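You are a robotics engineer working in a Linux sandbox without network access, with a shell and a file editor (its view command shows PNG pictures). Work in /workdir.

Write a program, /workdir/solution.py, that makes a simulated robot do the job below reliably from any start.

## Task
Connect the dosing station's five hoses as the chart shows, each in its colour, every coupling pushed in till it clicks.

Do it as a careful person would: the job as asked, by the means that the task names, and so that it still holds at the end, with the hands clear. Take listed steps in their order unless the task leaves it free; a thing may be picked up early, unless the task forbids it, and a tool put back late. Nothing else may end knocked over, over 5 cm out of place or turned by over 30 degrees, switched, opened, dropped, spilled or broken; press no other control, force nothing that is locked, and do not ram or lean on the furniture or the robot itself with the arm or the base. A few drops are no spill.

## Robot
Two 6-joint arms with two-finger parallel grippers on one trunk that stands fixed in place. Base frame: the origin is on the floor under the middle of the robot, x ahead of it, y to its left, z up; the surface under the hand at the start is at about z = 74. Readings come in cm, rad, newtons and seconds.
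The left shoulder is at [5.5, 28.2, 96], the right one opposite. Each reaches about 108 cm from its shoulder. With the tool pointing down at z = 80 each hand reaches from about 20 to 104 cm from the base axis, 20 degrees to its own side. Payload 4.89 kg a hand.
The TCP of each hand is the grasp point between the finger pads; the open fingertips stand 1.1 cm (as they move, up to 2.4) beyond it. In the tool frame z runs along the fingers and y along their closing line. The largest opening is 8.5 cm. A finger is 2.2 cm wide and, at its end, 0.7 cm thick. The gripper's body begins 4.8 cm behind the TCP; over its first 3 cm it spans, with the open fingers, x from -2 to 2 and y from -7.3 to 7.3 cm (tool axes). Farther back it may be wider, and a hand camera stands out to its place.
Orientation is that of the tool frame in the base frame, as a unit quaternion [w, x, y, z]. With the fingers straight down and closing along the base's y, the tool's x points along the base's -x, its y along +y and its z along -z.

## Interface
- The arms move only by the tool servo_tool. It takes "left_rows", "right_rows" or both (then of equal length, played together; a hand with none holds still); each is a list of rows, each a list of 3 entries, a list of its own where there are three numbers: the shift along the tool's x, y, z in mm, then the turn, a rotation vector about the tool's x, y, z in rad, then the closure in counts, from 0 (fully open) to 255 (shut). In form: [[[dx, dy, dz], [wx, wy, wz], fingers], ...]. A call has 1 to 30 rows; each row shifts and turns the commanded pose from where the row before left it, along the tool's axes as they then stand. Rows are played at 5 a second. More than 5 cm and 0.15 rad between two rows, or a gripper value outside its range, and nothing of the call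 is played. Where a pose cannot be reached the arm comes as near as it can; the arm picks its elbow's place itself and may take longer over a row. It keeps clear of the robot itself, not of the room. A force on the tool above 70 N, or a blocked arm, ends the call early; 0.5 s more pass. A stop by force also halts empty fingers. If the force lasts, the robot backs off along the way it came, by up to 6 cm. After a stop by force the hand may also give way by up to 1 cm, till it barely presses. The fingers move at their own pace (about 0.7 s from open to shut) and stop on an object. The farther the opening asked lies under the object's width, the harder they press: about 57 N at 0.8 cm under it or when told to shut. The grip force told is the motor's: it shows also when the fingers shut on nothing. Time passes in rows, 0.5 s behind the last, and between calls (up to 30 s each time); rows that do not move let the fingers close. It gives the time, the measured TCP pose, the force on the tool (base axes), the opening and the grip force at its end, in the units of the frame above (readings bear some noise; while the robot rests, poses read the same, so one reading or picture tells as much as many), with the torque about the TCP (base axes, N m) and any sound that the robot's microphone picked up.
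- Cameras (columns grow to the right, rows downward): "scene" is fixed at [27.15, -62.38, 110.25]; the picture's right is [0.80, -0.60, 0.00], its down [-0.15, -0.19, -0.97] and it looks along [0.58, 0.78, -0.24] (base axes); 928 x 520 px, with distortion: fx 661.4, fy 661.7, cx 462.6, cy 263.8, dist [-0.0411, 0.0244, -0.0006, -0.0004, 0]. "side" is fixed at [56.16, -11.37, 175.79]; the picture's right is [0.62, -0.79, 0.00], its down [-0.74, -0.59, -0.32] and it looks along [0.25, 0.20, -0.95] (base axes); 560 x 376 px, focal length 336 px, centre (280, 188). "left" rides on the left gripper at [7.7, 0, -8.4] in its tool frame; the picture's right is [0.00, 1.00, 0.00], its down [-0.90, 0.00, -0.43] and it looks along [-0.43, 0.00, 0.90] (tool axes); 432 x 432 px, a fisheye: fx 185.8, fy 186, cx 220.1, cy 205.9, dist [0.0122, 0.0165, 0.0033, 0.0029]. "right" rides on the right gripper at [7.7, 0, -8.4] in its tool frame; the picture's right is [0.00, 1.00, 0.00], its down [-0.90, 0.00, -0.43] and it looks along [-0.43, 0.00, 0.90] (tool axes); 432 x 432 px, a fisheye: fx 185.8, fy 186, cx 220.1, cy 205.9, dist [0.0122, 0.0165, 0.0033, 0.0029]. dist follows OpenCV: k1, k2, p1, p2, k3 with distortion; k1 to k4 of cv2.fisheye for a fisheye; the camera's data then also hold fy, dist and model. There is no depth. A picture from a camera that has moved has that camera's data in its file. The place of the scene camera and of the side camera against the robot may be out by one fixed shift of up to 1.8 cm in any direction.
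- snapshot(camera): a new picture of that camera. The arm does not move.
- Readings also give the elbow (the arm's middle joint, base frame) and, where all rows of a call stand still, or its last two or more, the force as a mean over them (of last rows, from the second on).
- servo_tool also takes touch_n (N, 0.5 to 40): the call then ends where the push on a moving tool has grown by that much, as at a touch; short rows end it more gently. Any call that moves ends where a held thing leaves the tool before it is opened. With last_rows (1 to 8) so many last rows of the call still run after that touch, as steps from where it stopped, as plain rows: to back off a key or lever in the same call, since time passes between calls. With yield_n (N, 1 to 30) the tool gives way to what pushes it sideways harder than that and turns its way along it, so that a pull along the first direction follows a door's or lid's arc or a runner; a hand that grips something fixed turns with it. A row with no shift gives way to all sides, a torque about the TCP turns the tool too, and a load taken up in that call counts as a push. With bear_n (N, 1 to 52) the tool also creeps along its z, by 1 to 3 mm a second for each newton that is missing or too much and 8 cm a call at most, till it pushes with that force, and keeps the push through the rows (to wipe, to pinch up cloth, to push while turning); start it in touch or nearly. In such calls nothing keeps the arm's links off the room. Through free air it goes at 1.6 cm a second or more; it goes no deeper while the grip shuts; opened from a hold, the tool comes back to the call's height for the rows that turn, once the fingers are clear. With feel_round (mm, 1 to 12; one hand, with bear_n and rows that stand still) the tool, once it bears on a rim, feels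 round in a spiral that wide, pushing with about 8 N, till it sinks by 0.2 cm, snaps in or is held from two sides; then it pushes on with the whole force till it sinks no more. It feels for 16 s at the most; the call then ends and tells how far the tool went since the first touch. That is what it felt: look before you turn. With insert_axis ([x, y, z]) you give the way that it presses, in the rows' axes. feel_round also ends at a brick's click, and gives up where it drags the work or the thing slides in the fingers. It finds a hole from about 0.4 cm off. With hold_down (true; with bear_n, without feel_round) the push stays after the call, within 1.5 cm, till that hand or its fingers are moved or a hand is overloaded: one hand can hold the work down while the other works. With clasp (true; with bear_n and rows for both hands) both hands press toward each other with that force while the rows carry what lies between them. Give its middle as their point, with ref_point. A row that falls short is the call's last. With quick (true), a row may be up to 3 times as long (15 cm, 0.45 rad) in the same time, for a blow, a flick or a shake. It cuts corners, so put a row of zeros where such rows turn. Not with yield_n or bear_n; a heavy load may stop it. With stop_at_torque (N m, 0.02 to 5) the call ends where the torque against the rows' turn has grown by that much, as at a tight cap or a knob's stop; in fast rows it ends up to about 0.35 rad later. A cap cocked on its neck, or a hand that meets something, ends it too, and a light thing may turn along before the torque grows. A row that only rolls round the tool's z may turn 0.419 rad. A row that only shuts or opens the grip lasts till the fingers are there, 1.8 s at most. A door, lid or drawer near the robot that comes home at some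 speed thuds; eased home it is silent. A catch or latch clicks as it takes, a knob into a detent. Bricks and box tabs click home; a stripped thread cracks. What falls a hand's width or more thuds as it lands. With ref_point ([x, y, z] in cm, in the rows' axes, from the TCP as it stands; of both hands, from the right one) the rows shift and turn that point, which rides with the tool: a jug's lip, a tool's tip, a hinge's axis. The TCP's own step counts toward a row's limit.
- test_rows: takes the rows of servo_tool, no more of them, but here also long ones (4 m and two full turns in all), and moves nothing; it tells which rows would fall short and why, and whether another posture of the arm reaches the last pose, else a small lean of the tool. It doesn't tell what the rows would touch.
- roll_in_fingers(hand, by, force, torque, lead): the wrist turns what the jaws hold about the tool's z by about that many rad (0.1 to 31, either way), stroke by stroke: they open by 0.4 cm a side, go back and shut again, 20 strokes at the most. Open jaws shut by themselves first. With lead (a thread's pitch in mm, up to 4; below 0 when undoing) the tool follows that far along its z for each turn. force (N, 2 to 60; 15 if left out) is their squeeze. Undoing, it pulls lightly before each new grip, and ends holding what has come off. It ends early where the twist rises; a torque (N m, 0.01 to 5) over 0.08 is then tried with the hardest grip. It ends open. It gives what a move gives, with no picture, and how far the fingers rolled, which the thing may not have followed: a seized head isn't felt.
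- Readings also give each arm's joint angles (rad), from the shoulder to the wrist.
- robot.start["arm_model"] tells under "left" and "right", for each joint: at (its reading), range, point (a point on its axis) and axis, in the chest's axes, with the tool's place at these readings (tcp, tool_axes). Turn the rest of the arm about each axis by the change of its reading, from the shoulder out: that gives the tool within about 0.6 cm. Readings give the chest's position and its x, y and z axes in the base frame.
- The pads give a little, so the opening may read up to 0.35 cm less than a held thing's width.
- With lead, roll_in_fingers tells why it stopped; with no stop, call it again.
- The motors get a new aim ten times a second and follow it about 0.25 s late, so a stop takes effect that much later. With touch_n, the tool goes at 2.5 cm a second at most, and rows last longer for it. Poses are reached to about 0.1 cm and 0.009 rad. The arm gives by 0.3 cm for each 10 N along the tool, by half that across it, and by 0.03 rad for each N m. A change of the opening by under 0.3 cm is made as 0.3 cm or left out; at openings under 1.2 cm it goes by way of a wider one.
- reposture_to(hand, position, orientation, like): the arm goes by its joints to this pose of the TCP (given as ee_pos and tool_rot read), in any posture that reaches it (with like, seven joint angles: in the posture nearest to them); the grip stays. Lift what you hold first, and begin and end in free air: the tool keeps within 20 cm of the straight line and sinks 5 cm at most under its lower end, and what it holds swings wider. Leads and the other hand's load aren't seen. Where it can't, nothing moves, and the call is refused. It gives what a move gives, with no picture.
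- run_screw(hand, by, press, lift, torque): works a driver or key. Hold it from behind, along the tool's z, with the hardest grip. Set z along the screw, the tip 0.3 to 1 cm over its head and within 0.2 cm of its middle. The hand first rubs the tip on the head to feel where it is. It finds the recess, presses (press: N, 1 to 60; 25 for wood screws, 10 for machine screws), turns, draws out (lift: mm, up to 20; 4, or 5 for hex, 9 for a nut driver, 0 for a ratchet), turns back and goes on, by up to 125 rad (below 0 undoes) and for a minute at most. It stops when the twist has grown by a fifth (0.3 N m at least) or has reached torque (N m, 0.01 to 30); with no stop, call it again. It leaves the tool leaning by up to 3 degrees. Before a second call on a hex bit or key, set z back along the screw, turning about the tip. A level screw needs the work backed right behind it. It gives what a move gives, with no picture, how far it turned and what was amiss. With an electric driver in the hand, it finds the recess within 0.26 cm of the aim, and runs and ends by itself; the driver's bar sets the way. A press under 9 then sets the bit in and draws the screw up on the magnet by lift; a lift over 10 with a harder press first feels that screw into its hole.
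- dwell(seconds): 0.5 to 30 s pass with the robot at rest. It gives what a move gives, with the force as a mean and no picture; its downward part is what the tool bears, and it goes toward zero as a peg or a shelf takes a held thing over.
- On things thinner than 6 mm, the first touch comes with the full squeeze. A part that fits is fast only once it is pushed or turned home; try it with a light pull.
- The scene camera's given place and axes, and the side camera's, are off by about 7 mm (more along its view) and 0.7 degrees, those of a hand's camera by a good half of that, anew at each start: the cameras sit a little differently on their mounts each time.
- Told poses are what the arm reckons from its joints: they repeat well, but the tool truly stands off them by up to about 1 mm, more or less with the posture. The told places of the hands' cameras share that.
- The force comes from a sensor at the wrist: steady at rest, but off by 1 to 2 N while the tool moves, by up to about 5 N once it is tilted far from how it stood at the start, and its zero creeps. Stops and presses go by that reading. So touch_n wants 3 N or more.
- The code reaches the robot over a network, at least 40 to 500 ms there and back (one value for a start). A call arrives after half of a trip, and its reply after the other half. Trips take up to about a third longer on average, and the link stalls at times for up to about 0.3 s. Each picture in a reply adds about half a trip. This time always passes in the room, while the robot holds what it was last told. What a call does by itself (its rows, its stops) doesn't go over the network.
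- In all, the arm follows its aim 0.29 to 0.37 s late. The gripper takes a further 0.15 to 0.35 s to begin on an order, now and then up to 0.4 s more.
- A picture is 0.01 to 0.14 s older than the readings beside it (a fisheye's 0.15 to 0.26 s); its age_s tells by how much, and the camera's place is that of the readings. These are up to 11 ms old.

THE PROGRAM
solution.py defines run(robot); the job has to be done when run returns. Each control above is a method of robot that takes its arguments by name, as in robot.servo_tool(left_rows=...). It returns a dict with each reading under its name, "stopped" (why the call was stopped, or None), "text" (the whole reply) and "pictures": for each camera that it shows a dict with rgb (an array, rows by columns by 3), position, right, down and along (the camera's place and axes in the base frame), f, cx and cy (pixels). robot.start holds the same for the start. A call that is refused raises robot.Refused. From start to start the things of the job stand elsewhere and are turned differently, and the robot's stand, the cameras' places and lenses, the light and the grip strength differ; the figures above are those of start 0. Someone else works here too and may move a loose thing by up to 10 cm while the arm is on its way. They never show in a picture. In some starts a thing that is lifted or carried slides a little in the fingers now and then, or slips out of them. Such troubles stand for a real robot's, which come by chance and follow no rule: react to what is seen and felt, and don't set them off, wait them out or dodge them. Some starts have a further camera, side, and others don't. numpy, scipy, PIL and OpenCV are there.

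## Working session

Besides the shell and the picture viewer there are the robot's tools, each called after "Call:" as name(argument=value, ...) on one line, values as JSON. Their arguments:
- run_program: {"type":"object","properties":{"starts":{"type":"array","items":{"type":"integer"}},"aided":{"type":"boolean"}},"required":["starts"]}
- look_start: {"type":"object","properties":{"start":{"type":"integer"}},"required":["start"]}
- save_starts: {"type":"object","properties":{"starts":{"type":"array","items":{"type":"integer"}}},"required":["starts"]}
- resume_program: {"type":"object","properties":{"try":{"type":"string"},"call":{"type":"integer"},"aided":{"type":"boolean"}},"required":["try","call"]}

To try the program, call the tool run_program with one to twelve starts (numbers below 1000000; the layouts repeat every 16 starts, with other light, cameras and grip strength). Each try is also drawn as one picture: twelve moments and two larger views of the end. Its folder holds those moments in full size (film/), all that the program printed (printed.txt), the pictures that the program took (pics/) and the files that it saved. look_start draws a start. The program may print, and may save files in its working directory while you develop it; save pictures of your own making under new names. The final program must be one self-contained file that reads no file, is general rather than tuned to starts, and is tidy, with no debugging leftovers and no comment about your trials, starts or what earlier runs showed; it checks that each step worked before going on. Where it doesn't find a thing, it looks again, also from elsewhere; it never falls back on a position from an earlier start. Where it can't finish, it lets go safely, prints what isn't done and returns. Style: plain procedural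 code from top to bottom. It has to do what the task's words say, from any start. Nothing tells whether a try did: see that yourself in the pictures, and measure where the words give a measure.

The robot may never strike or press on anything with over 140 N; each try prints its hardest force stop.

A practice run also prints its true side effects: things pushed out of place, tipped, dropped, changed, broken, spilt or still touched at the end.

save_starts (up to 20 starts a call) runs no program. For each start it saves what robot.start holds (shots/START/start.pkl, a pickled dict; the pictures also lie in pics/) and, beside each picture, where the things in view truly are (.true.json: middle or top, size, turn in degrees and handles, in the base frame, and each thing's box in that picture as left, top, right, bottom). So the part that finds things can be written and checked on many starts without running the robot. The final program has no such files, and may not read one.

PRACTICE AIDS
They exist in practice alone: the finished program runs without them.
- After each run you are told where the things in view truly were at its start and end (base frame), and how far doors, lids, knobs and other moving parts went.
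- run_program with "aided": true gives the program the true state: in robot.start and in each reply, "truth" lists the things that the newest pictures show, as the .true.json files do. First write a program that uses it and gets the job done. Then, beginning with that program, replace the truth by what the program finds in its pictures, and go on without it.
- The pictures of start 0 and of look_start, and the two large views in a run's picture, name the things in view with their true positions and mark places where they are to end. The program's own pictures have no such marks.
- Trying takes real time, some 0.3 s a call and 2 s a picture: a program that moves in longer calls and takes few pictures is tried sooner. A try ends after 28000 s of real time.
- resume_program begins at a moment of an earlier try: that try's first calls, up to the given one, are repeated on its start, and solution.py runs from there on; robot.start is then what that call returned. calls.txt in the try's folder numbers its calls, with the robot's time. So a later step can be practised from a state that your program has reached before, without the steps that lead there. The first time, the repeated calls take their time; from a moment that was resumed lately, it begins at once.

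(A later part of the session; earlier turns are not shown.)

```bash
cd /workdir && cat src/80*.py; cat build.py summ.py
```

```text
# ---------------------------------------------------------------- looking the table over

def port_is_empty(views, port):
    view = min(views, key=lambda view: abs(view['place'][1] - PORTS[port, 1]))
    return sample(view['dark'], project(view, PORTS[port])) > 0.6


def survey(job, links, back):
    """Picture the table from four places and find all couplings and hoses."""
    views = []
    for hand in sorted(HANDS, key=lambda hand: hand in job['parked']):
        make_way(job, hand)
        stands = [(np.array([x - back, SIDE[hand] * y, z]), tool_axes(0, np.radians(lean)))
                  for x, y, z, lean in ((-9.2, 10, 22.8, -6), (-14, 29, 23.9, 2))]
        for stand in stands[::-1] if views else stands:
            move(job, hand, stand, opening=8.5, rest=2)
            views.append(add_colours(look(job, hand)))
    print('ports', [round(float(sample(v['dark'], project(v, PORTS[p]))), 1) for p in range(10) for v in [min(views, key=lambda view: abs(view['place'][1] - PORTS[p, 1]))]], sorted(job['plugged']))  # DBG
    job['plugged'] -= {port for port in job['plugged'] if port_is_empty(views, port)}
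    return find_hoses(map_table(views), links, job['plugged'])


# ---------------------------------------------------------------- taking a coupling

def raised(stand, height):
    return np.r_[stand[0][:2], height], stand[1]


def let_go(job, hand, opening):
    """Open the fingers and take the hand up."""
    set_opening(job, hand, opening)
    move(job, hand, raised(aim(job, hand), TRAVEL_HEIGHT))


def lower(job, hand, stand):
    """Come down the last stretch gently, and back off whatever is touched; tells how far short the hand stays."""
    move(job, hand, raised(stand, stand[0][2] + 3.5), rest=1)
    settle(job, hand)
    if not move(job, hand, stand, touch=6, step=0.5, rest=1):
        move(job, hand, raised(stand, max(pose(job, hand)[0][2], stand[0][2]) + 0.1), rest=1)
    return pose(job, hand)[0][2] - stand[0][2]


def pick(job, hand, couplings, coupling):
    """Look at a coupling from close by and take it by the sleeve; tells where its tip is in the hand."""
    grasp = sleeve_grasp(coupling)
    views = []
    for way in ([raised(grasp, TRAVEL_HEIGHT), raised(grasp, 15.5)], [raised(grasp, 8)]):
        move(job, hand, *way, opening=WIDE, rest=2)
        views.append(add_colours(look(job, hand)))
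        if not still_there(views[-1], coupling):
            print('moved')  # DBG
            return None
    seen, misfit = fit_coupling(views, coupling)
    print('fit', (seen['tip'] - coupling['tip']).round(2), seen['tip'].round(2), np.degrees([seen['yaw'], seen['yaw'] - coupling['yaw']]).round(1), round(misfit, 2))  # DBG
    if misfit > 0.3 or np.linalg.norm(seen['tip'] - coupling['tip']) > 1.6:
        return None
    grasp = sleeve_grasp(seen)
    if clearance(*grasp, gripper_points(WIDE), job['plugged']) < 0.1:
        return None
    tight = finger_room(clutter(couplings, coupling, np.s_[:16]), seen['tip'], seen['yaw']) < 0.4
    job['closure'][hand] = counts(NARROW if tight else WIDE)
    short = lower(job, hand, grasp)
    print('short', round(short, 2), tight)  # DBG
    if short > 0.4:
        return None
    width = set_opening(job, hand, 0)
    print('width', width)  # DBG
    if abs(width - 2 * SLEEVE_RADIUS) > 0.25:
        return None
    place, axes = pose(job, hand)
    return axes.T @ (seen['tip'] - place) * [1, 0, 1]


def carry(job, hand, goal):
    """Lift the held coupling and take it to a pose, well clear of the station."""
    start = aim(job, hand)
    points = np.vstack([gripper_points(2 * SLEEVE_RADIUS), HELD_TIP + 0.4 * HELD_AXIS])
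    lifted = np.r_[start[0][0] - 1.0, start[0][1], CARRY_HEIGHT], start[1]
    twist = Rotation.from_matrix(goal[1] @ start[1].T).as_rotvec()
    for back in (0, 3, 6, 9):
        ends = [(place - back * AHEAD, axes) for place, axes in (lifted, goal)]
        if all(clearance(ends[0][0] + part * (ends[1][0] - ends[0][0]), Rotation.from_rotvec(part * twist).as_matrix() @ start[1],
                         points, job['plugged']) > 0.8 for part in np.linspace(0, 1, 12)):
            break
    return move(job, hand, *([lifted] + ends + [goal] if back else [lifted, goal]), step=2.0, rest=2)


def put_down(job, hand):
    """Lay the held coupling on the table, well before the station."""
    place, axes = aim(job, hand)
    back = np.r_[min(place[0], -13), place[1:]], axes
    move(job, hand, back, step=2.0)
    lower(job, hand, raised(back, TCP_ABOVE + SLEEVE_RADIUS + 0.5))
    let_go(job, hand, WIDE)


# ---------------------------------------------------------------- plugging it in

def port_pose(port, tip_in_hand, depth, lean=LEAN):
    axes = tool_axes(0, lean)
    return PORTS[port] + depth * AHEAD - axes @ tip_in_hand, axes


def held_tip(job, hand, tip_in_hand):
    place, axes = pose(job, hand)
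    return place + axes @ tip_in_hand


def enter(job, hand, port, tip_in_hand):
    """Line the stem up with a port by sight and feel it in; gives the tip's place in the hand once it is in."""
    lean = LEAN
    for aside, above in ((0, 0), (0, 0), (0.22, 0), (-0.22, 0), (0, 0.2), (0, -0.2)):
        move(job, hand, port_pose(port, tip_in_hand, -0.8, lean), step=1.0, touch=12)
        move(job, hand, rest=1)
        tip = held_tip(job, hand, tip_in_hand)
        seen = sight_stem(look(job, hand), port, -tip[0])
        print('stem', seen and (round(seen[0], 2), np.degrees(seen[1]).round(1)), (tip - PORTS[port]).round(2))  # DBG
        if seen is None or not LEAN - 0.12 < lean - seen[1] < LEAN + 0.27:
            return None
        tip_in_hand = tip_in_hand + pose(job, hand)[1].T @ UP * (PORTS[port, 2] + seen[0] - tip[2])
        if abs(seen[1]) > 0.04:
            lean = max(lean - seen[1], LEAN - 0.06)
        place, axes = port_pose(port, tip_in_hand, -0.5, lean)
        move(job, hand, (place + [0, aside, above], axes), rest=1)
        settle(job, hand)
        shift(job, hand, 1.75 * AHEAD, touch=16, step=0.13, rest=1)
        depth = held_tip(job, hand, tip_in_hand)[0]
        print('probe', aside, above, round(depth, 2), force(job, hand).round(1), bool(job['reading']['stopped']))  # DBG
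        if depth > 0.45:
            return tip_in_hand
        tip_in_hand = tip_in_hand - depth * axes.T @ AHEAD
    return None


def press(job, hand, zero, limit, farthest):
    """Push on a little harder at a time, giving way to the sides and rocking at the limit; tells whether it clicked."""
    rocks = [(0, 0.12), (0, 0.12), (0, -0.2), (0, -0.16), (0.12, 0.16), (-0.24, 0), (0.12, 0.12)]
    for _ in range(40):
        felt = force(job, hand) - zero
        print('push', round(pose(job, hand)[0][0] - farthest, 2), felt.round(1), job['heard'])  # DBG
        if 'snap' in job['heard'] or pose(job, hand)[0][0] > farthest or not rocks:
            break
        if -felt[0] < limit:
            shift(job, hand, np.array([0.2, 0.012 * felt[1], 0.02 * felt[2] + 0.02]), rest=1)
        else:
            shift(job, hand, np.r_[0, rocks.pop(0)], rest=1)
    clicked = 'snap' in job['heard']
    shift(job, hand, felt[0] * np.array([0.035, 0, 0.003]), rest=1)
    print('eased' if clicked else 'stuck', (force(job, hand) - zero).round(1))  # DBG
    return clicked


def push_home(job, hand, port, tip_in_hand, zero):
    """Push a coupling whose stem is in its port till it clicks: in the grip, or else from behind its sleeve."""
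    play = STEM + 0.3 - held_tip(job, hand, tip_in_hand)[0]
    if press(job, hand, zero, 26, pose(job, hand)[0][0] + play):
        return True
    if held_tip(job, hand, tip_in_hand)[0] < 0.7:
        return False
    finger_edge = np.array([-1.1, 0, FINGER_REACH])
    move(job, hand, opening=NARROW, rest=2)
    move(job, hand, port_pose(port, finger_edge, -SLEEVE - 1.3), step=1.0, rest=1)
    settle(job, hand)
    set_opening(job, hand, 1.25)
    if press(job, hand, force(job, hand), 52, port_pose(port, finger_edge, 0.6 - SLEEVE)[0][0]):
        return True
    set_opening(job, hand, NARROW)
    move(job, hand, port_pose(port, HELD_TIP, 1.0), step=1.0, rest=1)
    set_opening(job, hand, 0)
    return False


def plug(job, hand, port, tip_in_hand):
    """Take the held coupling to a port and push it in; tells whether it clicked home."""
    carry(job, hand, raised(port_pose(port, tip_in_hand, -3.5), CARRY_HEIGHT))
    print('carried', job['reading'][hand + '_width'], force(job, hand).round(1))  # DBG
    if abs(job['reading'][hand + '_width'] - 2 * SLEEVE_RADIUS) > 0.25:
        return False
    move(job, hand, port_pose(port, tip_in_hand, -2.2), step=2.0, rest=2)
    zero = force(job, hand)
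    entered = enter(job, hand, port, tip_in_hand)
    if entered is not None and push_home(job, hand, port, entered, zero):
        return True
    place, axes = aim(job, hand)
    move(job, hand, (np.r_[-7.5, place[1:]], axes), step=0.8)
    return False


def connect(job, couplings, coupling, port):
    """One try at taking a coupling to its port; tells whether it clicked home."""
    grasp = sleeve_grasp(coupling)
    hand = choose_hand(job, [raised(grasp, TRAVEL_HEIGHT), grasp, port_pose(port, HELD_TIP, STEM + 1)])
    if hand is None:
        job['failed'].append(coupling['tip'])
        return False
    tip_in_hand = pick(job, hand, couplings, coupling)
    if tip_in_hand is None:
        job['failed'].append(coupling['tip'])
        let_go(job, hand, WIDE)
        return False
    if not plug(job, hand, port, tip_in_hand):
        put_down(job, hand)
        return False
    set_opening(job, hand, WIDE)
    place, axes = aim(job, hand)
    away = place - 5 * axes[:, 2], axes
    move(job, hand, away, raised(away, TRAVEL_HEIGHT))
    return True


# ---------------------------------------------------------------- freeing a coupling

def pinches(job, couplings, coupling):
    """The poses in which the fingers can pinch a coupling's hose, as (cost, hose left beyond, pose)."""
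    own = discs(coupling)
    options = []
    for index in range(15, len(own) - 2):
        along = own[index - 2, :2] - own[index + 2, :2]
        obstacles = clutter(couplings, coupling, np.s_[index - 4:index + 5])
        for yaw, lean in itertools.product(wrap(np.arctan2(along[1], along[0]) + np.array([0, np.pi])), (0, 0.25)):
            axes = tool_axes(yaw, lean)
            place = np.r_[own[index, :2], 0.12 + 1.1 * np.sin(lean)] - FINGER_REACH * axes[:, 2]
            gap = room(obstacles, own[index], yaw, 2.4, PINCH + 1.4)
            failures = sum(np.linalg.norm(place - tried) < 1.5 for tried in job['failed'])
            if gap > -0.4 and abs(yaw) < 2 and clearance(place, axes, gripper_points(PINCH), job['plugged']) > 0.7:
                cost = 0.4 * index + 20 * max(0, 0.5 - gap) + 8 * lean + 10 * failures
                options.append((cost, HOSE_LENGTH + 5 - 0.5 * index, np.arctan2(-along[1], -along[0]), (place, axes)))
                break
    return options


def open_spots(couplings, coupling, port):
    """Places in the open for a coupling, as rows (x, y, yaw, cost)."""
    obstacles = clutter(couplings, coupling, np.s_[:])
    spots = []
    for x, y, yaw in itertools.product(np.arange(-28, -4, 1.5), coupling['tip'][1] + np.arange(-18, 18.1, 1.5), np.arange(-1.2, 1.3, 0.3)):
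        distance = np.hypot(x - coupling['tip'][0], y - coupling['tip'][1])
        if x < -4.5 - 4 * abs(yaw) and distance > 2.5 and abs(y) < 42:
            gap = finger_room(obstacles, np.array([x, y, 0]), yaw)
            spots.append((x, y, yaw, 0.7 * distance + 0.3 * abs(y - PORTS[port, 1]) + 3 * abs(yaw) - 9 * min(gap, 2.2)))
    return np.array(sorted(spots, key=lambda spot: spot[3])[:500])


def plan_drag(job, couplings, coupling, port):
    """Where to pinch a hose, where to take it, and whether the way there crosses a connected hose."""
    fixed = [c for c in couplings if c['port'] is not None or (c['mate'] is not None and c['mate']['port'] is not None)]
    fences = np.vstack([discs(c)[:, :2] for c in fixed if c is not coupling and c is not coupling['mate']] + [[99, 0]])
    tether = nut_end(coupling['mate'])[:2] if any(c is coupling for c in fixed) else None
    spots = open_spots(couplings, coupling, port)
    options = []
    for pinch_cost, beyond, onward, (place, axes) in pinches(job, couplings, coupling)[::2]:
        for x, y, yaw, cost in spots:
            twist = np.clip(wrap(yaw - coupling['yaw']), -1.7, 1.7)
            turn = turn_about_z(twist)
            goal = np.array([x, y, SLEEVE_RADIUS]) + turn @ (place - coupling['tip'])
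            line = (goal - place)[:2]
            part = np.clip((fences - place[:2]) @ line / (line @ line + 1e-6), 0, 1)
            crossing = np.linalg.norm(place[:2] + part[:, None] * line - fences, axis=1).min() < 1.3
            if tether is not None:
                home = tether - goal[:2]
                cost += 6 * max(0, np.linalg.norm(home) + 2.5 * abs(wrap(np.arctan2(home[1], home[0]) - onward - twist)) - beyond)
            if (turn @ axes)[1, 1] > -0.5:
                options.append((pinch_cost + cost + 2 * abs(twist) + 22 * crossing, (place, axes), (goal, turn @ axes), crossing))
    for _, *plan in sorted(options, key=lambda option: option[0]):
        if clearance(*plan[1], gripper_points(PINCH), job['plugged']) > 1:
            return plan
    return None


def free_coupling(job, couplings, coupling, port):
    """Draw a coupling that the fingers can't get at into the open by its hose; tells whether that was tried."""
    plan = plan_drag(job, couplings, coupling, port)
    if plan is None:
        return False
    grasp, goal, crossing = plan
    job['failed'].append(grasp[0])
    hand = choose_hand(job, [raised(grasp, TRAVEL_HEIGHT), grasp, goal])
    print('free', hand, COLOURS[coupling['colour']], coupling['tip'].round(1), np.degrees(coupling['yaw']).round(), port, grasp[0].round(1), goal[0].round(1), np.degrees(Rotation.from_matrix(goal[1] @ grasp[1].T).as_rotvec()[2]).round(), crossing)  # DBG
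    if hand is None:
        return False
    move(job, hand, raised(grasp, TRAVEL_HEIGHT), raised(grasp, 12), opening=PINCH, rest=2)
    if still_there(add_colours(look(job, hand)), coupling) and lower(job, hand, grasp) < 0.9:
        width = set_opening(job, hand, 0.2)
        print('pinched', width)  # DBG
        if 0.25 < width < 0.9:
            height = grasp[0][2] + (5 if crossing else 2)
            for stand in (raised(grasp, height), raised(goal, height), raised(goal, grasp[0][2] + 1)):
                if not move(job, hand, stand, step=0.5, touch=9):
                    print('snag')  # DBG
                    break
    let_go(job, hand, PINCH)
    return True


# ---------------------------------------------------------------- the job

def take_a_step(job, couplings, links):
    """Plug in the next coupling, or first free it; tells whether there was anything to do."""
    for coupling, port in order_of_work(job, couplings, links):
        job['tries'][port] += 1
        if can_grasp(job, couplings, coupling):
            print('next', COLOURS[coupling['colour']], coupling['tip'].round(1), np.degrees(coupling['yaw']).round(), port)  # DBG
            if connect(job, couplings, coupling, port):
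                job['plugged'].add(port)
            return True
        if free_coupling(job, couplings, coupling, port):
            return True
    return False


def connect_all(job, links):
    idle = 0
    for _ in range(ROUNDS):
        couplings = survey(job, links, back=3.0 * (idle % 3))
        print('seen', ' '.join('%s%s(%.0f,%.0f,%.0f d%.0f s%.0f%s)' % (COLOURS[c['colour']][0], '' if c['port'] is None else c['port'], *c['tip'][:2], np.degrees(c['yaw']), c['doubt'], c['sureness'], '' if c['mate'] else ' alone') for c in couplings))  # DBG
        if len(job['plugged']) == len(PORTS) or idle > 3:
            return
        idle = 0 if take_a_step(job, couplings, links) else idle + 1


def run(robot):
    job = new_job(robot)
    links = find_station(job) and all(calibrate(job, hand) for hand in HANDS) and read_chart(job)
    if links:
        connect_all(job, links)
    else:
        print('The station or its chart could not be made out.')
    for hand in HANDS:
        if hand not in job['parked']:
            park(job, hand)
    left = [name for port, name in enumerate(PORT_NAMES) if port not in job['plugged']]
    print('Not connected: ' + ', '.join(left) if left else 'All five hoses are connected.')
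import glob,sys,re
s=''.join(open(f).read() for f in sorted(glob.glob('src/*.py')))
open('core.py','w').write(s)
if len(sys.argv)>2: s+=open(sys.argv[2]).read()
if len(sys.argv)>1: s+=open('dev_tail.py').read()
else: s=re.sub(r'(?m)^.*# DBG\n','',s)
open('solution.py','w').write(s)
compile(s,'solution.py','exec')
import sys,glob,re
for d in sorted(sum([glob.glob(a) for a in sys.argv[1:]],[])):
    out=[];cur=None
    for l in open(d+'/trace.txt'):
        w=l.split()
        if len(w)<2: continue
        k=w[1]
        if k=='next': cur=['%s:%s%s'%(w[0],w[2][0],w[-1])];out.append(cur)
        elif k=='free': cur=['%s:FREE-%s'%(w[0],w[3][0])];out.append(cur)
        elif cur is None: continue
        elif k=='moved': cur.append('moved')
        elif k=='fit' and float(w[-1])>.27: cur.append('fit'+w[-1])
        elif k=='short' and float(w[2])>.25: cur.append('short'+w[2])
        elif k in('width','carried') and abs(float(w[2])-1.8)>.2: cur.append(k+w[2])
        elif k=='stem': cur.append('None' if w[2]=='None' else 's(%s,%s)'%tuple(re.findall(r'64\((-?[\d.]+)\)',l)[:2]))
        elif k=='probe' and float(w[4])<=.4: cur.append('miss'+w[4])
        elif k=='eased': cur[:]=[cur[0]+'+']+([c for c in cur[1:]] if len(cur)>2 else [])
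        elif k=='pinched': cur.append('p'+w[2])
        elif k=='test': cur.append('unreach')
    print(d[5:],' | '.join(' '.join(c) for c in out))
```

```bash
cd /workdir && python3 build.py dev && tail -60 solution.py && nproc
```

```text
def connect_all(job, links):
    idle = 0
    for _ in range(ROUNDS):
        couplings = survey(job, links, back=3.0 * (idle % 3))
        print('seen', ' '.join('%s%s(%.0f,%.0f,%.0f d%.0f s%.0f%s)' % (COLOURS[c['colour']][0], '' if c['port'] is None else c['port'], *c['tip'][:2], np.degrees(c['yaw']), c['doubt'], c['sureness'], '' if c['mate'] else ' alone') for c in couplings))  # DBG
        if len(job['plugged']) == len(PORTS) or idle > 3:
            return
        idle = 0 if take_a_step(job, couplings, links) else idle + 1


def run(robot):
    job = new_job(robot)
    links = find_station(job) and all(calibrate(job, hand) for hand in HANDS) and read_chart(job)
    if links:
        connect_all(job, links)
    else:
        print('The station or its chart could not be made out.')
    for hand in HANDS:
        if hand not in job['parked']:
            park(job, hand)
    left = [name for port, name in enumerate(PORT_NAMES) if port not in job['plugged']]
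    print('Not connected: ' + ', '.join(left) if left else 'All five hoses are connected.')


import pickle as _pickle, sys as _sys, traceback as _tb, time as _time
_run = run
_log = []
_jobs = []
_new_job = new_job
def new_job(robot):
    _jobs.append(_new_job(robot)); return _jobs[-1]
class _Rec:
    def __init__(self, robot):
        self._r = robot; self.start = robot.start; self.Refused = robot.Refused
    def __getattr__(self, name):
        def call(**kw):
            f = _sys._getframe(1); stack = []
            while f and len(stack) < 7:
                stack.append(f.f_code.co_name); f = f.f_back
            r = getattr(self._r, name)(**kw)
            j = _jobs[-1] if _jobs else {}
            _log.append({'name': name, 'kw': kw, 'reply': r, 'stack': stack, 'frame': dict(j.get('frame', {})), 'mount': dict(j.get('mount', {})),
                         'plugged': _pickle.loads(_pickle.dumps(j.get('plugged')))})
            return r
        return call
_print = print
def print(*a):
    _log_print.append((len(_log), ' '.join(str(x) for x in a)))
_log_print = []
def run(robot):
    t = _time.time()
    try:
        _run(_Rec(robot))
    except Exception:
        _log_print.append((len(_log), 'CRASH ' + _tb.format_exc()[-900:]))
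    _pickle.dump(_log, open('log.pkl', 'wb'))
    open('trace.txt', 'w').write('\n'.join('%d %s' % p for p in _log_print) + '\n')
    _print(_log_print[-1][1][-600:] if _log_print else '', '| real s', int(_time.time() - t))
2
```

Call:
run_program(starts=[24,25,26,27,28,29,30,31])

```text
start 24: the program ran to its end; ended at 1016 s after 600 calls; force stops 0; side effects: none; picture: runs/009_start24/film.png
truly, at the start (base frame, cm): blue hose middle [54.2, 44.8, 74.4]; blue coupling middle [67.1, 46.8, 74.9], turned -101.0 degrees; blue coupling middle [65.4, 37.9, 74.9], turned -101.0 degrees; pink hose middle [54.9, 17.3, 74.7]; pink coupling middle [67.4, 21.9, 74.9], turned -90.0 degrees; pink coupling middle [67.0, 11.9, 74.9], turned -94.0 degrees; blue hose middle [60.9, 17.1, 74.4]; blue coupling middle [70.5, 26.1, 74.9], turned -66.0 degrees; blue coupling middle [74.0, 17.8, 74.9], turned -68.0 degrees; pink hose middle [61.5, 8.7, 74.9]; pink coupling middle [73.0, 12.9, 74.9], turned -84.0 degrees; pink coupling middle [73.8, 3.9, 74.9], turned -84.0 degrees; green hose middle [49.2, -19.3, 74.4]; green coupling middle [60.2, -12.0, 74.9], turned -77.0 degrees; green coupling middle [62.3, -20.8, 74.9], turned -76.0 degrees
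truly, at the end (base frame, cm): blue hose middle [67.6, 34.7, 76.1]; blue coupling middle [79.0, 45.0, 78.0], turned -90.0 degrees; blue coupling middle [79.0, 24.5, 78.0], turned -90.0 degrees; pink hose middle [64.2, 15.0, 75.3]; pink coupling middle [71.1, 27.0, 74.9], turned -54.0 degrees; pink coupling middle [79.0, 12.5, 78.0], turned -90.0 degrees; blue hose middle [68.6, 5.9, 76.0]; blue coupling middle [79.0, 19.0, 78.0], turned -89.0 degrees; blue coupling middle [79.0, -7.0, 78.0], turned -91.0 degrees; pink hose middle [63.9, 5.7, 76.0]; pink coupling middle [79.0, 7.0, 78.0], turned -90.0 degrees; pink coupling middle [68.1, -8.3, 75.4], turned -132.0 degrees; green hose middle [67.5, -11.6, 76.1]; green coupling middle [78.9, -1.5, 78.0], turned -89.0 degrees; green coupling middle [79.0, -21.5, 78.0], turned -91.0 degrees
Not connected: SOFTENER OUT, MANIFOLD 3 | real s 987

start 25: the program ran to its end; ended at 841 s after 535 calls; force stops 0; side effects: none; picture: runs/009_start25/film.png
truly, at the start (base frame, cm): blue hose middle [56.3, 33.2, 74.6]; blue coupling middle [66.6, 41.4, 74.9], turned -71.0 degrees; blue coupling middle [69.4, 32.3, 74.9], turned -73.0 degrees; pink hose middle [62.9, 27.7, 74.4]; pink coupling middle [75.7, 25.0, 74.9], turned -123.0 degrees; pink coupling middle [71.0, 17.2, 74.9], turned -121.0 degrees; blue hose middle [61.8, 9.9, 74.4]; blue coupling middle [74.9, 10.4, 74.9], turned -108.0 degrees; blue coupling middle [72.1, 1.8, 74.9], turned -108.0 degrees; pink hose middle [57.8, -11.7, 74.4]; pink coupling middle [67.6, -2.9, 74.9], turned -68.0 degrees; pink coupling middle [70.9, -11.3, 74.9], turned -68.0 degrees; green hose middle [61.0, -25.7, 74.4]; green coupling middle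 [72.6, -19.5, 74.9], turned -82.0 degrees; green coupling middle [73.8, -28.4, 74.9], turned -82.0 degrees
truly, at the end (base frame, cm): blue hose middle [67.6, 29.6, 76.1]; blue coupling middle [79.0, 40.0, 78.0], turned -89.0 degrees; blue coupling middle [79.0, 19.5, 78.0], turned -91.0 degrees; pink hose middle [67.7, 18.7, 77.1]; pink coupling middle [79.0, 30.0, 78.0], turned -89.0 degrees; pink coupling middle [78.9, 7.5, 78.0], turned -91.0 degrees; blue hose middle [68.4, 1.0, 76.5]; blue coupling middle [79.0, 14.0, 78.0], turned -89.0 degrees; blue coupling middle [79.0, -12.0, 78.0], turned -91.0 degrees; pink hose middle [67.5, -7.7, 76.0]; pink coupling middle [79.0, 2.0, 78.0], turned -89.0 degrees; pink coupling middle [79.0, -17.5, 78.0], turned -90.0 degrees; green hose middle [67.5, -16.5, 76.4]; green coupling middle [79.0, -6.5, 78.0], turned -89.0 degrees; green coupling middle [79.0, -26.5, 78.0], turned -91.0 degrees
All five hoses are connected. | real s 811

start 26: the program ran to its end; ended at 730 s after 507 calls; force stops 0; side effects: none; picture: runs/009_start26/film.png
truly, at the start (base frame, cm): blue hose middle [54.1, 41.8, 74.4]; blue coupling middle [66.5, 46.1, 74.9], turned -91.0 degrees; blue coupling middle [66.3, 37.1, 74.9], turned -91.0 degrees; pink hose middle [59.9, 17.9, 74.6]; pink coupling middle [72.3, 21.4, 74.9], turned -94.0 degrees; pink coupling middle [72.2, 14.3, 74.9], turned -87.0 degrees; blue hose middle [60.5, 12.4, 74.7]; blue coupling middle [72.7, 17.3, 74.9], turned -98.0 degrees; blue coupling middle [71.4, 8.5, 74.9], turned -97.0 degrees; pink hose middle [51.5, 6.0, 74.7]; pink coupling middle [64.3, 9.0, 74.9], turned -96.0 degrees; pink coupling middle [63.2, 0.2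, 74.9], turned -97.0 degrees; green hose middle [61.2, -15.7, 74.4]; green coupling middle [73.5, -11.0, 74.9], turned -89.0 degrees; green coupling middle [73.6, -20.0, 74.9], turned -89.0 degrees
truly, at the end (base frame, cm): blue hose middle [67.6, 34.8, 76.0]; blue coupling middle [79.0, 45.0, 78.0], turned -89.0 degrees; blue coupling middle [78.9, 24.5, 78.0], turned -91.0 degrees; pink hose middle [67.8, 23.6, 76.6]; pink coupling middle [79.0, 35.0, 78.0], turned -90.0 degrees; pink coupling middle [79.0, 12.5, 78.0], turned -91.0 degrees; blue hose middle [69.1, 4.9, 76.4]; blue coupling middle [79.0, 19.0, 78.0], turned -89.0 degrees; blue coupling middle [78.9, -7.0, 78.0], turned -91.0 degrees; pink hose middle [67.5, -2.8, 76.2]; pink coupling middle [79.0, 7.0, 78.0], turned -90.0 degrees; pink coupling middle [78.9, -12.5, 78.0], turned -90.0 degrees; green hose middle [67.6, -11.7, 76.0]; green coupling middle [79.0, -1.5, 78.0], turned -89.0 degrees; green coupling middle [79.0, -21.5, 78.0], turned -90.0 degrees
All five hoses are connected. | real s 750

start 27: the program ran to its end; ended at 936 s after 533 calls; force stops 0; side effects: none; picture: runs/009_start27/film.png
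truly, at the start (base frame, cm): blue hose middle [64.2, 32.0, 74.5]; blue coupling middle [77.1, 29.6, 74.9], turned -121.0 degrees; blue coupling middle [72.6, 22.1, 74.9], turned -119.0 degrees; pink hose middle [72.2, 20.0, 74.4]; pink coupling middle [84.3, 24.9, 74.9], turned -88.0 degrees; pink coupling middle [84.7, 15.9, 74.9], turned -88.0 degrees; blue hose middle [67.5, 9.7, 74.4]; blue coupling middle [80.7, 10.1, 74.9], turned -108.0 degrees; blue coupling middle [77.9, 1.6, 74.9], turned -108.0 degrees; pink hose middle [67.6, -13.1, 74.4]; pink coupling middle [76.7, -3.7, 74.9], turned -64.0 degrees; pink coupling middle [80.6, -11.8, 74.9], turned -64.0 degrees; green hose middle [73.0, -26.2, 74.4]; green coupling middle [85.4, -21.7, 74.9], turned -90.0 degrees; green coupling middle [85.3, -30.7, 74.9], turned -90.0 degrees
truly, at the end (base frame, cm): blue hose middle [77.6, 29.7, 76.1]; blue coupling middle [89.0, 40.0, 78.0], turned -89.0 degrees; blue coupling middle [88.9, 19.5, 78.0], turned -91.0 degrees; pink hose middle [79.0, 20.1, 76.3]; pink coupling middle [89.0, 30.0, 78.0], turned -89.0 degrees; pink coupling middle [88.9, 7.5, 78.0], turned -91.0 degrees; blue hose middle [78.4, 0.9, 77.1]; blue coupling middle [88.9, 14.0, 78.0], turned -90.0 degrees; blue coupling middle [89.0, -12.0, 78.0], turned -91.0 degrees; pink hose middle [77.5, -7.7, 76.1]; pink coupling middle [88.9, 2.0, 78.0], turned -89.0 degrees; pink coupling middle [89.0, -17.5, 78.0], turned -91.0 degrees; green hose middle [77.5, -16.4, 76.2]; green coupling middle [89.0, -6.5, 78.0], turned -89.0 degrees; green coupling middle [88.9, -26.5, 78.0], turned -91.0 degrees
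All five hoses are connected. | real s 884

start 28: the program ran to its end; ended at 959 s after 600 calls; force stops 0; side effects: none; picture: runs/009_start28/film.png
truly, at the start (base frame, cm): blue hose middle [61.4, 21.1, 74.4]; blue coupling middle [74.3, 23.6, 74.9], turned -99.0 degrees; blue coupling middle [72.9, 14.7, 74.9], turned -99.0 degrees; pink hose middle [74.4, 19.2, 75.2]; pink coupling middle [87.4, 17.1, 74.9], turned -123.0 degrees; pink coupling middle [82.4, 9.5, 74.9], turned -123.0 degrees; blue hose middle [68.4, 1.7, 74.4]; blue coupling middle [81.3, 3.5, 74.9], turned -101.0 degrees; blue coupling middle [79.8, -4.3, 74.9], turned -97.0 degrees; pink hose middle [62.0, -14.6, 74.4]; pink coupling middle [71.3, -5.6, 74.9], turned -67.0 degrees; pink coupling middle [75.1, -13.3, 74.9], turned -65.0 degrees; green hose middle [64.4, -29.1, 74.4]; green coupling middle [77.1, -25.8, 74.9], turned -96.0 degrees; green coupling middle [76.2, -34.8, 74.9], turned -96.0 degrees
truly, at the end (base frame, cm): blue hose middle [67.1, 9.3, 74.4]; blue coupling middle [74.7, -0.7, 74.9], turned -159.0 degrees; blue coupling middle [72.6, -0.9, 74.9], turned -132.0 degrees; pink hose middle [78.0, 7.3, 76.9]; pink coupling middle [89.0, 19.9, 78.0], turned -88.0 degrees; pink coupling middle [88.9, -2.5, 78.0], turned -90.0 degrees; blue hose middle [70.7, -16.8, 75.4]; blue coupling middle [66.7, 0.5, 74.9], turned -12.0 degrees; blue coupling middle [89.0, -22.0, 78.0], turned -90.0 degrees; pink hose middle [77.4, -17.8, 76.2]; pink coupling middle [89.0, -8.0, 78.0], turned -89.0 degrees; pink coupling middle [88.9, -27.5, 78.0], turned -91.0 degrees; green hose middle [77.5, -26.6, 76.1]; green coupling middle [88.9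, -16.5, 78.0], turned -89.0 degrees; green coupling middle [89.0, -36.5, 78.0], turned -90.0 degrees
Not connected: DETERGENT OUT, A IN, A OUT | real s 951

start 29: the program ran to its end; ended at 784 s after 474 calls; force stops 0; side effects: none; picture: runs/009_start29/film.png
truly, at the start (base frame, cm): blue hose middle [65.7, 37.1, 74.4]; blue coupling middle [78.6, 34.8, 74.9], turned -120.0 degrees; blue coupling middle [74.0, 27.0, 74.9], turned -120.0 degrees; pink hose middle [61.9, 16.0, 74.4]; pink coupling middle [74.9, 18.0, 74.9], turned -101.0 degrees; pink coupling middle [73.1, 9.2, 74.9], turned -101.0 degrees; blue hose middle [63.7, -4.7, 74.4]; blue coupling middle [74.9, 1.9, 74.9], turned -81.0 degrees; blue coupling middle [76.7, -6.9, 74.9], turned -79.0 degrees; pink hose middle [54.0, -8.5, 74.6]; pink coupling middle [66.1, -4.0, 74.9], turned -90.0 degrees; pink coupling middle [66.5, -12.7, 74.9], turned -90.0 degrees; green hose middle [67.2, -36.5, 74.4]; green coupling middle [76.1, -26.9, 74.9], turned -63.0 degrees; green coupling middle [80.2, -35.0, 74.9], turned -63.0 degrees
truly, at the end (base frame, cm): blue hose middle [72.4, 19.7, 77.1]; blue coupling middle [83.9, 30.0, 78.0], turned -90.0 degrees; blue coupling middle [84.0, 9.5, 78.0], turned -90.0 degrees; pink hose middle [72.8, 8.7, 76.3]; pink coupling middle [84.0, 20.0, 78.0], turned -89.0 degrees; pink coupling middle [84.0, -2.5, 78.0], turned -91.0 degrees; blue hose middle [73.5, -9.0, 76.2]; blue coupling middle [84.0, 4.0, 78.0], turned -90.0 degrees; blue coupling middle [84.0, -22.0, 78.0], turned -90.0 degrees; pink hose middle [74.3, -19.2, 82.5]; pink coupling middle [84.0, -8.0, 78.0], turned -89.0 degrees; pink coupling middle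 [83.9, -27.5, 78.0], turned -91.0 degrees; green hose middle [72.5, -26.6, 76.0]; green coupling middle [84.0, -16.5, 78.0], turned -89.0 degrees; green coupling middle [83.9, -36.5, 78.0], turned -91.0 degrees
All five hoses are connected. | real s 768

start 30: the program ran to its end; ended at 1200 s after 724 calls; force stops 1, the hardest at 102 N; side effects: none; picture: runs/009_start30/film.png
truly, at the start (base frame, cm): blue hose middle [71.6, 21.5, 74.4]; blue coupling middle [81.3, 30.3, 74.9], turned -68.0 degrees; blue coupling middle [84.7, 22.0, 74.9], turned -68.0 degrees; pink hose middle [64.5, -4.1, 74.8]; pink coupling middle [76.2, 2.1, 74.9], turned -79.0 degrees; pink coupling middle [77.0, -5.5, 74.9], turned -76.0 degrees; blue hose middle [65.3, -5.2, 74.6]; blue coupling middle [78.6, -3.0, 74.9], turned -103.0 degrees; blue coupling middle [75.4, -14.9, 74.9], turned -112.0 degrees; pink hose middle [66.5, -17.7, 74.4]; pink coupling middle [79.2, -17.8, 74.9], turned -112.0 degrees; pink coupling middle [77.1, -25.5, 74.9], turned -107.0 degrees; green hose middle [73.2, -25.2, 74.6]; green coupling middle [86.0, -24.0, 74.9], turned -106.0 degrees; green coupling middle [84.2, -32.8, 74.9], turned -105.0 degrees
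truly, at the end (base frame, cm): blue hose middle [77.6, 14.7, 76.2]; blue coupling middle [89.0, 25.0, 78.0], turned -90.0 degrees; blue coupling middle [89.0, 4.5, 78.0], turned -91.0 degrees; pink hose middle [77.8, 3.6, 76.2]; pink coupling middle [88.9, 15.0, 78.0], turned -89.0 degrees; pink coupling middle [88.9, -7.5, 78.0], turned -91.0 degrees; blue hose middle [78.4, -14.1, 77.2]; blue coupling middle [89.0, -1.0, 78.0], turned -89.0 degrees; blue coupling middle [89.0, -27.0, 78.0], turned -90.0 degrees; pink hose middle [78.0, -24.6, 76.0]; pink coupling middle [89.0, -13.0, 78.0], turned -89.0 degrees; pink coupling middle [89.0, -32.5, 78.0], turned -89.0 degrees; green hose middle [77.8, -29.9, 76.3]; green coupling middle [89.0, -21.5, 78.0], turned -90.0 degrees; green coupling middle [88.9, -41.5, 78.0], turned -91.0 degrees
All five hoses are connected. | real s 1194

start 31: the program ran to its end; ended at 842 s after 545 calls; force stops 0; side effects: none; picture: runs/009_start31/film.png
truly, at the start (base frame, cm): blue hose middle [55.0, 27.9, 74.4]; blue coupling middle [68.1, 28.5, 74.9], turned -108.0 degrees; blue coupling middle [65.4, 19.9, 74.9], turned -108.0 degrees; pink hose middle [62.9, 8.7, 74.4]; pink coupling middle [74.8, 14.2, 74.9], turned -85.0 degrees; pink coupling middle [75.6, 5.3, 74.9], turned -85.0 degrees; blue hose middle [64.1, -3.9, 74.4]; blue coupling middle [76.9, -1.0, 74.9], turned -97.0 degrees; blue coupling middle [75.7, -9.9, 74.9], turned -97.0 degrees; pink hose middle [68.0, -21.2, 74.4]; pink coupling middle [80.0, -15.9, 74.9], turned -87.0 degrees; pink coupling middle [80.6, -24.8, 74.9], turned -84.0 degrees; green hose middle [57.7, -29.6, 74.4]; green coupling middle [70.5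, -28.9, 74.9], turned -108.0 degrees; green coupling middle [68.6, -36.9, 74.9], turned -105.0 degrees
truly, at the end (base frame, cm): blue hose middle [72.5, 19.7, 76.3]; blue coupling middle [83.9, 30.0, 78.0], turned -89.0 degrees; blue coupling middle [84.0, 9.5, 78.0], turned -91.0 degrees; pink hose middle [72.9, 8.7, 76.1]; pink coupling middle [83.9, 20.0, 78.0], turned -89.0 degrees; pink coupling middle [84.0, -2.5, 78.0], turned -90.0 degrees; blue hose middle [73.6, -9.0, 76.0]; blue coupling middle [84.0, 4.0, 78.0], turned -89.0 degrees; blue coupling middle [84.0, -22.0, 78.0], turned -91.0 degrees; pink hose middle [72.5, -17.5, 76.1]; pink coupling middle [84.0, -8.0, 78.0], turned -90.0 degrees; pink coupling middle [83.9, -27.5, 78.0], turned -91.0 degrees; green hose middle [72.5, -26.5, 76.3]; green coupling middle [84.0, -16.5, 78.0], turned -89.0 degrees; green coupling middle [84.0, -36.5, 78.0], turned -91.0 degrees
All five hoses are connected. | real s 841
```

```bash
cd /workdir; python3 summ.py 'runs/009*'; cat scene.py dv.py
```

```text
009_start24 35:b7+ | 93:b3+ | 127:b0+ | 160:b2+ | 194:g9 s(0.03,0.0) | 257:g9+ | 292:g6+ | 326:FREE-p p0.52 | 346:p1 fit0.36 | 363:p1 fit0.35 | 382:FREE-p p0.49 | 403:FREE-p p0.52 | 423:p4+ | 458:FREE-p p0.52 | 478:p5+ | 543:FREE-p p0.52
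009_start25 35:b3+ | 67:b7+ | 99:p1+ | 155:p4+ | 188:b0+ | 254:FREE-b p0.55 | 273:b2+ | 307:g9+ | 340:g6+ | 404:FREE-p p0.53 | 423:p5+ | 481:FREE-p p0.53 | 501:p8+
009_start26 35:b0+ | 90:b2+ | 123:p4+ | 159:FREE-p p0.51 | 178:g9+ | 237:g6+ | 277:p8+ | 310:b3+ | 342:b7+ s(0.0,-1.5) miss0.23 s(0.06,-2.0) miss0.03 s(0.03,-2.0) | 385:p1 fit0.29 None | 415:FREE-p p0.48 | 435:p5+ fit0.3 s(-0.51,-12.5) | 469:p1+ fit0.28 s(-0.33,-10.5)
009_start27 35:p1+ | 93:p4+ | 126:p5+ | 158:p8+ | 215:b2+ | 250:b0+ | 307:FREE-g p0.52 | 326:g6+ | 364:g9+ | 409:FREE-b p0.52 | 429:b7+ | 463:b3 s(0.33,-3.0) miss-0.14 s(0.27,10.5) | 499:b3+
009_start28 35:g9 s(0.0,-1.0) miss0.14 s(0.09,-0.5) | 106:b0 s(0.09,-0.5) miss0.24 s(0.06,-1.0) miss-0.04 s(0.03,1.0) miss0.34 s(0.3,2.0) miss-0.61 s(-0.06,6.5) miss0.06 s(0.15,5.5) | 163:g9+ | 199:g6+ | 232:p8+ | 264:p5+ | 321:p1+ s(0.12,-0.5) miss0.38 s(0.18,-1.5) | 387:FREE-p p0.51 | 407:p4+ | 441:b7+ | 475:FREE-b p0.51 | 522:FREE-b p0.57 | 544:FREE-b p0.48
009_start29 35:g9+ | 70:g6+ | 104:p8+ | 136:p5+ | 170:p1+ | 206:p4+ | 240:b2+ | 296:b0+ | 333:FREE-b p0.54 | 353:b3+ s(0.03,-0.5) miss0.28 s(0.09,-1.0) | 418:FREE-b p0.51 | 438:b7+
009_start30 35:p4+ | 71:p1+ | 105:p5+ | 139:FREE-p p0.53 | 158:p8+ | 192:g9+ | 226:FREE-g p0.48 | 245:g6+ | 302:b2+ | 339:FREE-b p0.53 | 358:b0+ | 403:FREE-b p0.48 | 423:b3 s(0.0,-0.5) | 500:b3+ | 563:FREE-b p0.53 | 585:FREE-b p0.53 | 607:FREE-b p0.53 | 628:FREE-b p0.48 | 649:FREE-b p0.53 | 670:FREE-b p0.53 | 690:b7+
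009_start31 35:b3+ s(0.09,-1.0) miss0.15 s(0.06,-1.0) | 76:b7+ | 108:p1+ | 140:p4+ | 200:b0+ | 233:b2+ | 268:g6+ | 306:g9 s(0.15,-0.5) | 379:g9+ | 436:FREE-p p0.53 | 455:p8+ | 489:FREE-p p0.55 | 509:p5+
from dv import *
from core import *
import sys,time
ims=[]
for a in sys.argv[1:]:
    d,c=a.split(':');c=int(c)
    V=views('runs/'+d)
    S=[v for v in V if 'survey' in v['stack'] and v['call']<=c][-4:]
    T=map_table([add_colours(v) for v in S]);cs=find_hoses(T,LINKS,S[-1]['plugged'])
    im=draw_table(T,cs,2);P=lambda p:tuple(int(round(q)) for q in (cells_of(np.asarray(p))+.5)*2-.5)
    job={'failed':[],'plugged':S[-1]['plugged'],'tries':[0]*10}
    for k,p in order_of_work(job,cs,LINKS)[:1]:
        cv2.putText(im,str(p),P(k['tip']),0,.6,(255,255,255),1)
        if not can_grasp(job,cs,k):
            t=time.time();pl=plan_drag(job,cs,k,p)
            if pl:
                g,s,x=pl;tip=s[0]+s[1]@g[1].T@(k['tip']-g[0]);ax=s[1]@g[1].T@heading(k['yaw'])
                cv2.arrowedLine(im,P(g[0]),P(s[0]),(255,0,0),1);cv2.line(im,P(tip),P(tip-5*ax),(255,160,0),3)
                print(a,x,round(time.time()-t,1))
    cv2.putText(im,a,(140,350),0,.7,(255,255,255),1)
    ims.append(cv2.resize(im[:380,130:1070],(658,266),interpolation=cv2.INTER_AREA))
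tile(ims,3 if len(ims)>4 else 2)
import pickle,glob,numpy as np,cv2
from PIL import Image
import core
def log(d): return pickle.load(open(d+'/log.pkl','rb'))
def truth(e):
    t=e['reply'].get('truth',[]); return t['things'] if isinstance(t,dict) else t
def views(d,L=None):
    out=[]
    for i,e in enumerate(L or log(d)):
        if e['name']=='snapshot':
            h=e['kw']['camera']
            v=core.mounted(e['reply']['pictures'][h],e['mount'][h],e['frame'][h]);o,R=e['frame'][h]
            v.update(hand=h,call=i+1,stack=e['stack'],plugged=e.get('plugged'),truth=[dict(t,c=R.T@(np.array(t['centre'])-o),yaw_=np.radians(t.get('yaw',0)+90)) for t in truth(e) if 'coupling' in t['name']],hoses=[t for t in truth(e) if 'hose' in t['name']])
            out.append(v)
    return out
def tile(ims,cols,out='v/a.png'):
    h=max(i.shape[0] for i in ims);w=max(i.shape[1] for i in ims)
    M=np.zeros((h*((len(ims)+cols-1)//cols),w*cols,3),np.uint8)
    for k,i in enumerate(ims):
        if i.ndim==2:i=np.dstack([i]*3)
        M[k//cols*h:k//cols*h+i.shape[0],k%cols*w:k%cols*w+i.shape[1]]=i
    Image.fromarray(M).save(out)
LINKS={0:(0,2),2:(0,0),1:(1,4),4:(1,1),3:(0,7),7:(0,3),5:(1,8),8:(1,5),6:(2,9),9:(2,6)}
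def draw_table(table,cs,s=1):
    c=table['colours'];im=(np.clip(c@np.array([[.1,.4,1],[1,.35,.7],[.1,.9,.2]]),0,1)*255).astype(np.uint8)
    im=cv2.resize(im,None,fx=s,fy=s,interpolation=cv2.INTER_LINEAR)
    P=lambda p:tuple(int(round(q)) for q in (core.cells_of(np.asarray(p))+.5)*s-.5)
    for k in cs:
        if 'way' in k:
            for q in k['way'][:len(k['way'])//2:2]: cv2.circle(im,P(q),0,(255,255,255),-1)
        cv2.line(im,P(k['tip']),P(core.nut_end(k)),(255,255,0),1)
    return im
```

```bash
cd /workdir && grep -v -E "^[0-9]+ (push|edges|ports)" runs/009_start24/trace.txt | sed -n '38,200p' | cut -c1-260 | sed 's/np.float64//g' | grep -E "seen|free|next|fit|snag|moved|test|stuck"
```

```text
194 seen b0(2,34,0 d13 s27) b2(2,14,0 d13 s27) b3(2,8,0 d13 s28) b7(2,-18,0 d13 s28) p(-3,-6,30 d11 s27) p(-5,1,22 d10 s27) p(-11,-5,-22 d10 s27) p(-4,1,-22 d9 s27) g(-17,-22,15 d6 s27) g(-15,-31,15 d6 s27)
194 next green [-15.1 -31.2   0.9] 15.0 9
199 fit [-0.08  0.01  0.  ] [-15.17 -31.23   0.9 ] [13.9 -1.1] 0.15
223 stuck [-1.1  0.8 -4.6]
238 stuck [-0.5 -0.1  3.2]
257 seen b0(2,34,0 d14 s28) b2(2,14,0 d14 s28) b3(2,8,0 d13 s28) b7(2,-18,0 d13 s28) p(-4,-6,30 d10 s21) p(-5,1,22 d10 s21) p(-11,-5,-22 d8 s21 alone) p(-15,-2,-7 d9 s71 alone) g(-12,-16,30 d5 s27) g(-8,-32,7 d4 s27)
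257 next green [ -8.4 -32.    0.9] 7.0 9
263 fit [-0.23 -0.31  0.  ] [ -8.65 -32.34   0.9 ] [ 1.1 -6.4] 0.15
292 seen b0(2,34,0 d13 s27) b2(2,14,0 d13 s27) b3(2,8,0 d12 s28) b7(2,-18,0 d12 s28) p(-3,-6,30 d10 s27) p(-5,1,22 d10 s27) p(-11,-5,-22 d9 s27) p(-3,1,-22 d9 s27) g9(2,-32,0 d4 s27) g(-12,-14,53 d4 s27)
292 next green [-11.5 -14.3   0.9] 53.0 6
298 fit [-0.23 -0.07  0.  ] [-11.77 -14.37   0.9 ] [52.5 -0. ] 0.18
325 seen b0(2,34,0 d13 s27) b2(2,14,0 d13 s27) b3(2,8,0 d13 s28) b7(2,-18,0 d13 s28) p(-5,1,22 d9 s19) p(-3,-6,30 d9 s19) p(-11,-5,-22 d9 s19 alone) p(-15,-2,-7 d10 s68 alone) g6(2,-12,0 d6 s28) g9(2,-32,0 d6 s28)
326 free left pink [-5.4  0.9  0.9] 22.0 1 [-23.4  -2.6   2.5] [-34.3   3.6   2.5] -5.0 False
346 seen b0(2,34,0 d13 s27) b2(2,14,0 d13 s27) b3(2,8,0 d13 s28) b7(2,-18,0 d13 s28) p(-16,7,22 d6 s57 alone) p(-11,-6,-38 d9 s4) p(-15,-10,-90 d8 s4 alone) p(-4,0,-38 d9 s4) g6(2,-12,0 d5 s28) g9(2,-32,0 d6 s28)
346 next pink [-4.2  0.   0.9] -38.0 1
352 fit [ 0.12 -0.04  0.  ] [-4.08 -0.01  0.9 ] [-35.7   1.8] 0.36
363 seen b0(2,34,0 d13 s27) b2(2,14,0 d13 s27) b3(2,8,0 d14 s28) b7(2,-18,0 d14 s28) p(-16,7,22 d5 s56 alone) p(-11,-6,-30 d8 s6) p(-15,-10,-90 d8 s6 alone) p(-4,0,-38 d9 s6) g6(2,-12,0 d5 s28) g9(2,-32,0 d7 s28)
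363 next pink [-4.2  0.   0.9] -38.0 1
369 fit [ 0.14 -0.11  0.  ] [-4.06 -0.08  0.9 ] [-36.6   0.9] 0.35
380 seen b0(2,34,0 d13 s27) b2(2,14,0 d13 s27) b3(2,8,0 d13 s28) b7(2,-18,0 d14 s28) p(-16,7,22 d5 s55 alone) p(-11,-6,-38 d9 s6) p(-4,0,-38 d9 s6) p(-15,-10,-98 d8 s6 alone) g6(2,-12,0 d5 s28) g9(2,-32,0 d5 s28)
382 free left pink [-4.2  0.   0.9] -38.0 1 [-12.1   6.2   2.5] [-18.   12.1   2.5] 20.0 False
401 seen b0(2,34,0 d14 s27) b2(2,14,0 d13 s27) b3(2,8,0 d13 s28) b7(2,-18,0 d12 s28) p(-7,9,-15 d8 s26) p(-9,-0,-22 d7 s26) p(-16,7,22 d6 s27) p(-12,-7,7 d6 s27) g6(2,-12,0 d6 s27) g9(2,-32,0 d7 s27)
403 free left pink [-8.6 -0.1  0.9] -22.0 4 [-16.6   2.6   2.5] [-26.   -0.6   2.5] 23.0 False
423 seen b0(2,34,0 d13 s27) b2(2,14,0 d12 s27) b3(2,8,0 d12 s28) b7(2,-18,0 d12 s28) p(-16,-3,-15 d7 s8) p(-18,8,30 d8 s8) p(-12,-7,7 d8 s8) p(-13,8,-7 d6 s8) g6(2,-12,0 d5 s28) g9(2,-32,0 d6 s28)
423 next pink [-16.3  -3.2   0.9] -15.0 4
429 fit [-0.01  0.31  0.  ] [-16.31  -2.84   0.9 ] [-14.5   0.5] 0.2
456 seen b0(2,34,0 d16 s27) b2(2,14,0 d16 s27) b3(2,8,0 d15 s28) b7(2,-18,0 d14 s28) p4(2,2,0 d11 s24) p(-15,7,30 d6 s27) p(-7,16,30 d10 s24) p(-12,-6,15 d7 s27) g6(2,-12,0 d5 s28) g9(2,-32,0 d5 s28)
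458 free left pink [-11.9  -6.    0.9] 15.0 8 [-19.2  -7.8   2.5] [-23.5 -11.8   2.5] -15.0 False
478 seen b0(2,34,0 d15 s27) b2(2,14,0 d15 s27) b3(2,8,0 d15 s28) b7(2,-18,0 d15 s28) p4(2,2,0 d9 s25) p(-16,-13,-15 d6 s27) p(-14,6,22 d6 s27) p(-7,17,38 d10 s25) g6(2,-12,0 d5 s27) g9(2,-32,0 d6 s27)
478 next pink [-14.    5.5   0.9] 22.0 5
484 fit [-0.1   0.15  0.  ] [-14.12   5.66   0.9 ] [21.6 -0.9] 0.2
511 stuck [-1.3 -2.8 -7.1]
542 seen b0(2,34,0 d15 s27) b2(2,14,0 d15 s27) b3(2,8,0 d16 s27) b7(2,-18,0 d17 s27) p4(2,2,0 d8 s7) p5(2,-4,0 d7 s7) p(-14,-18,-38 d7 s7) p(-7,17,38 d8 s7) g6(2,-12,0 d5 s27) g9(2,-32,0 d5 s27)
543 free right pink [-14.2 -17.6   0.9] -38.0 8 [-19.9 -12.8   2.5] [-24.5 -13.5   2.5] 20.0 False
563 seen b0(2,34,0 d14 s27) b2(2,14,0 d14 s27) b3(2,8,0 d17 s28) b7(2,-18,0 d17 s28) p4(2,2,0 d8 s4) p5(2,-4,0 d6 s4) p(-9,-21,-38 d7 s4) p(-7,17,38 d8 s4) g6(2,-12,0 d7 s27) g9(2,-32,0 d7 s27)
572 seen b0(2,34,0 d15 s27) b2(2,14,0 d15 s27) b3(2,8,0 d15 s27) b7(2,-18,0 d15 s27) p4(2,2,0 d7 s5) p5(2,-4,0 d6 s5) p(-10,-21,-45 d7 s5) p(-7,17,38 d8 s5) g6(2,-12,0 d6 s27) g9(2,-32,0 d6 s27)
581 seen b0(2,34,0 d19 s24) b2(2,14,0 d19 s24) b3(2,8,0 d16 s24) b7(2,-18,0 d16 s24) p4(2,2,0 d9 s5) p5(2,-4,0 d8 s5) p(-9,-21,-38 d9 s5) p(-7,17,38 d9 s5) g6(2,-12,0 d6 s26) g9(2,-32,0 d8 s26)
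590 seen b0(2,34,0 d15 s27) b2(2,14,0 d14 s27) b3(2,8,0 d17 s28) b7(2,-18,0 d17 s28) p4(2,2,0 d7 s4) p5(2,-4,0 d6 s4) p(-10,-21,-45 d7 s4) p(-7,17,38 d8 s4) g6(2,-12,0 d7 s27) g9(2,-32,0 d7 s27)
599 seen b0(2,34,0 d16 s27) b2(2,14,0 d15 s27) b3(2,8,0 d15 s27) b7(2,-18,0 d16 s27) p4(2,2,0 d7 s5) p5(2,-4,0 d6 s5) p(-10,-21,-45 d6 s5) p(-7,17,38 d7 s5) g6(2,-12,0 d7 s27) g9(2,-32,0 d7 s27)
```

```bash
cd /workdir && python3 scene.py 009_start24:34 009_start24:325 009_start24:345 009_start24:402 009_start24:422 009_start24:457 009_start24:477 009_start24:542 009_start24:570
```

```text
009_start24:325 False 0.5
009_start24:422 False 0.7
009_start24:457 False 0.6
009_start24:477 False 0.5
009_start24:542 False 0.7
```

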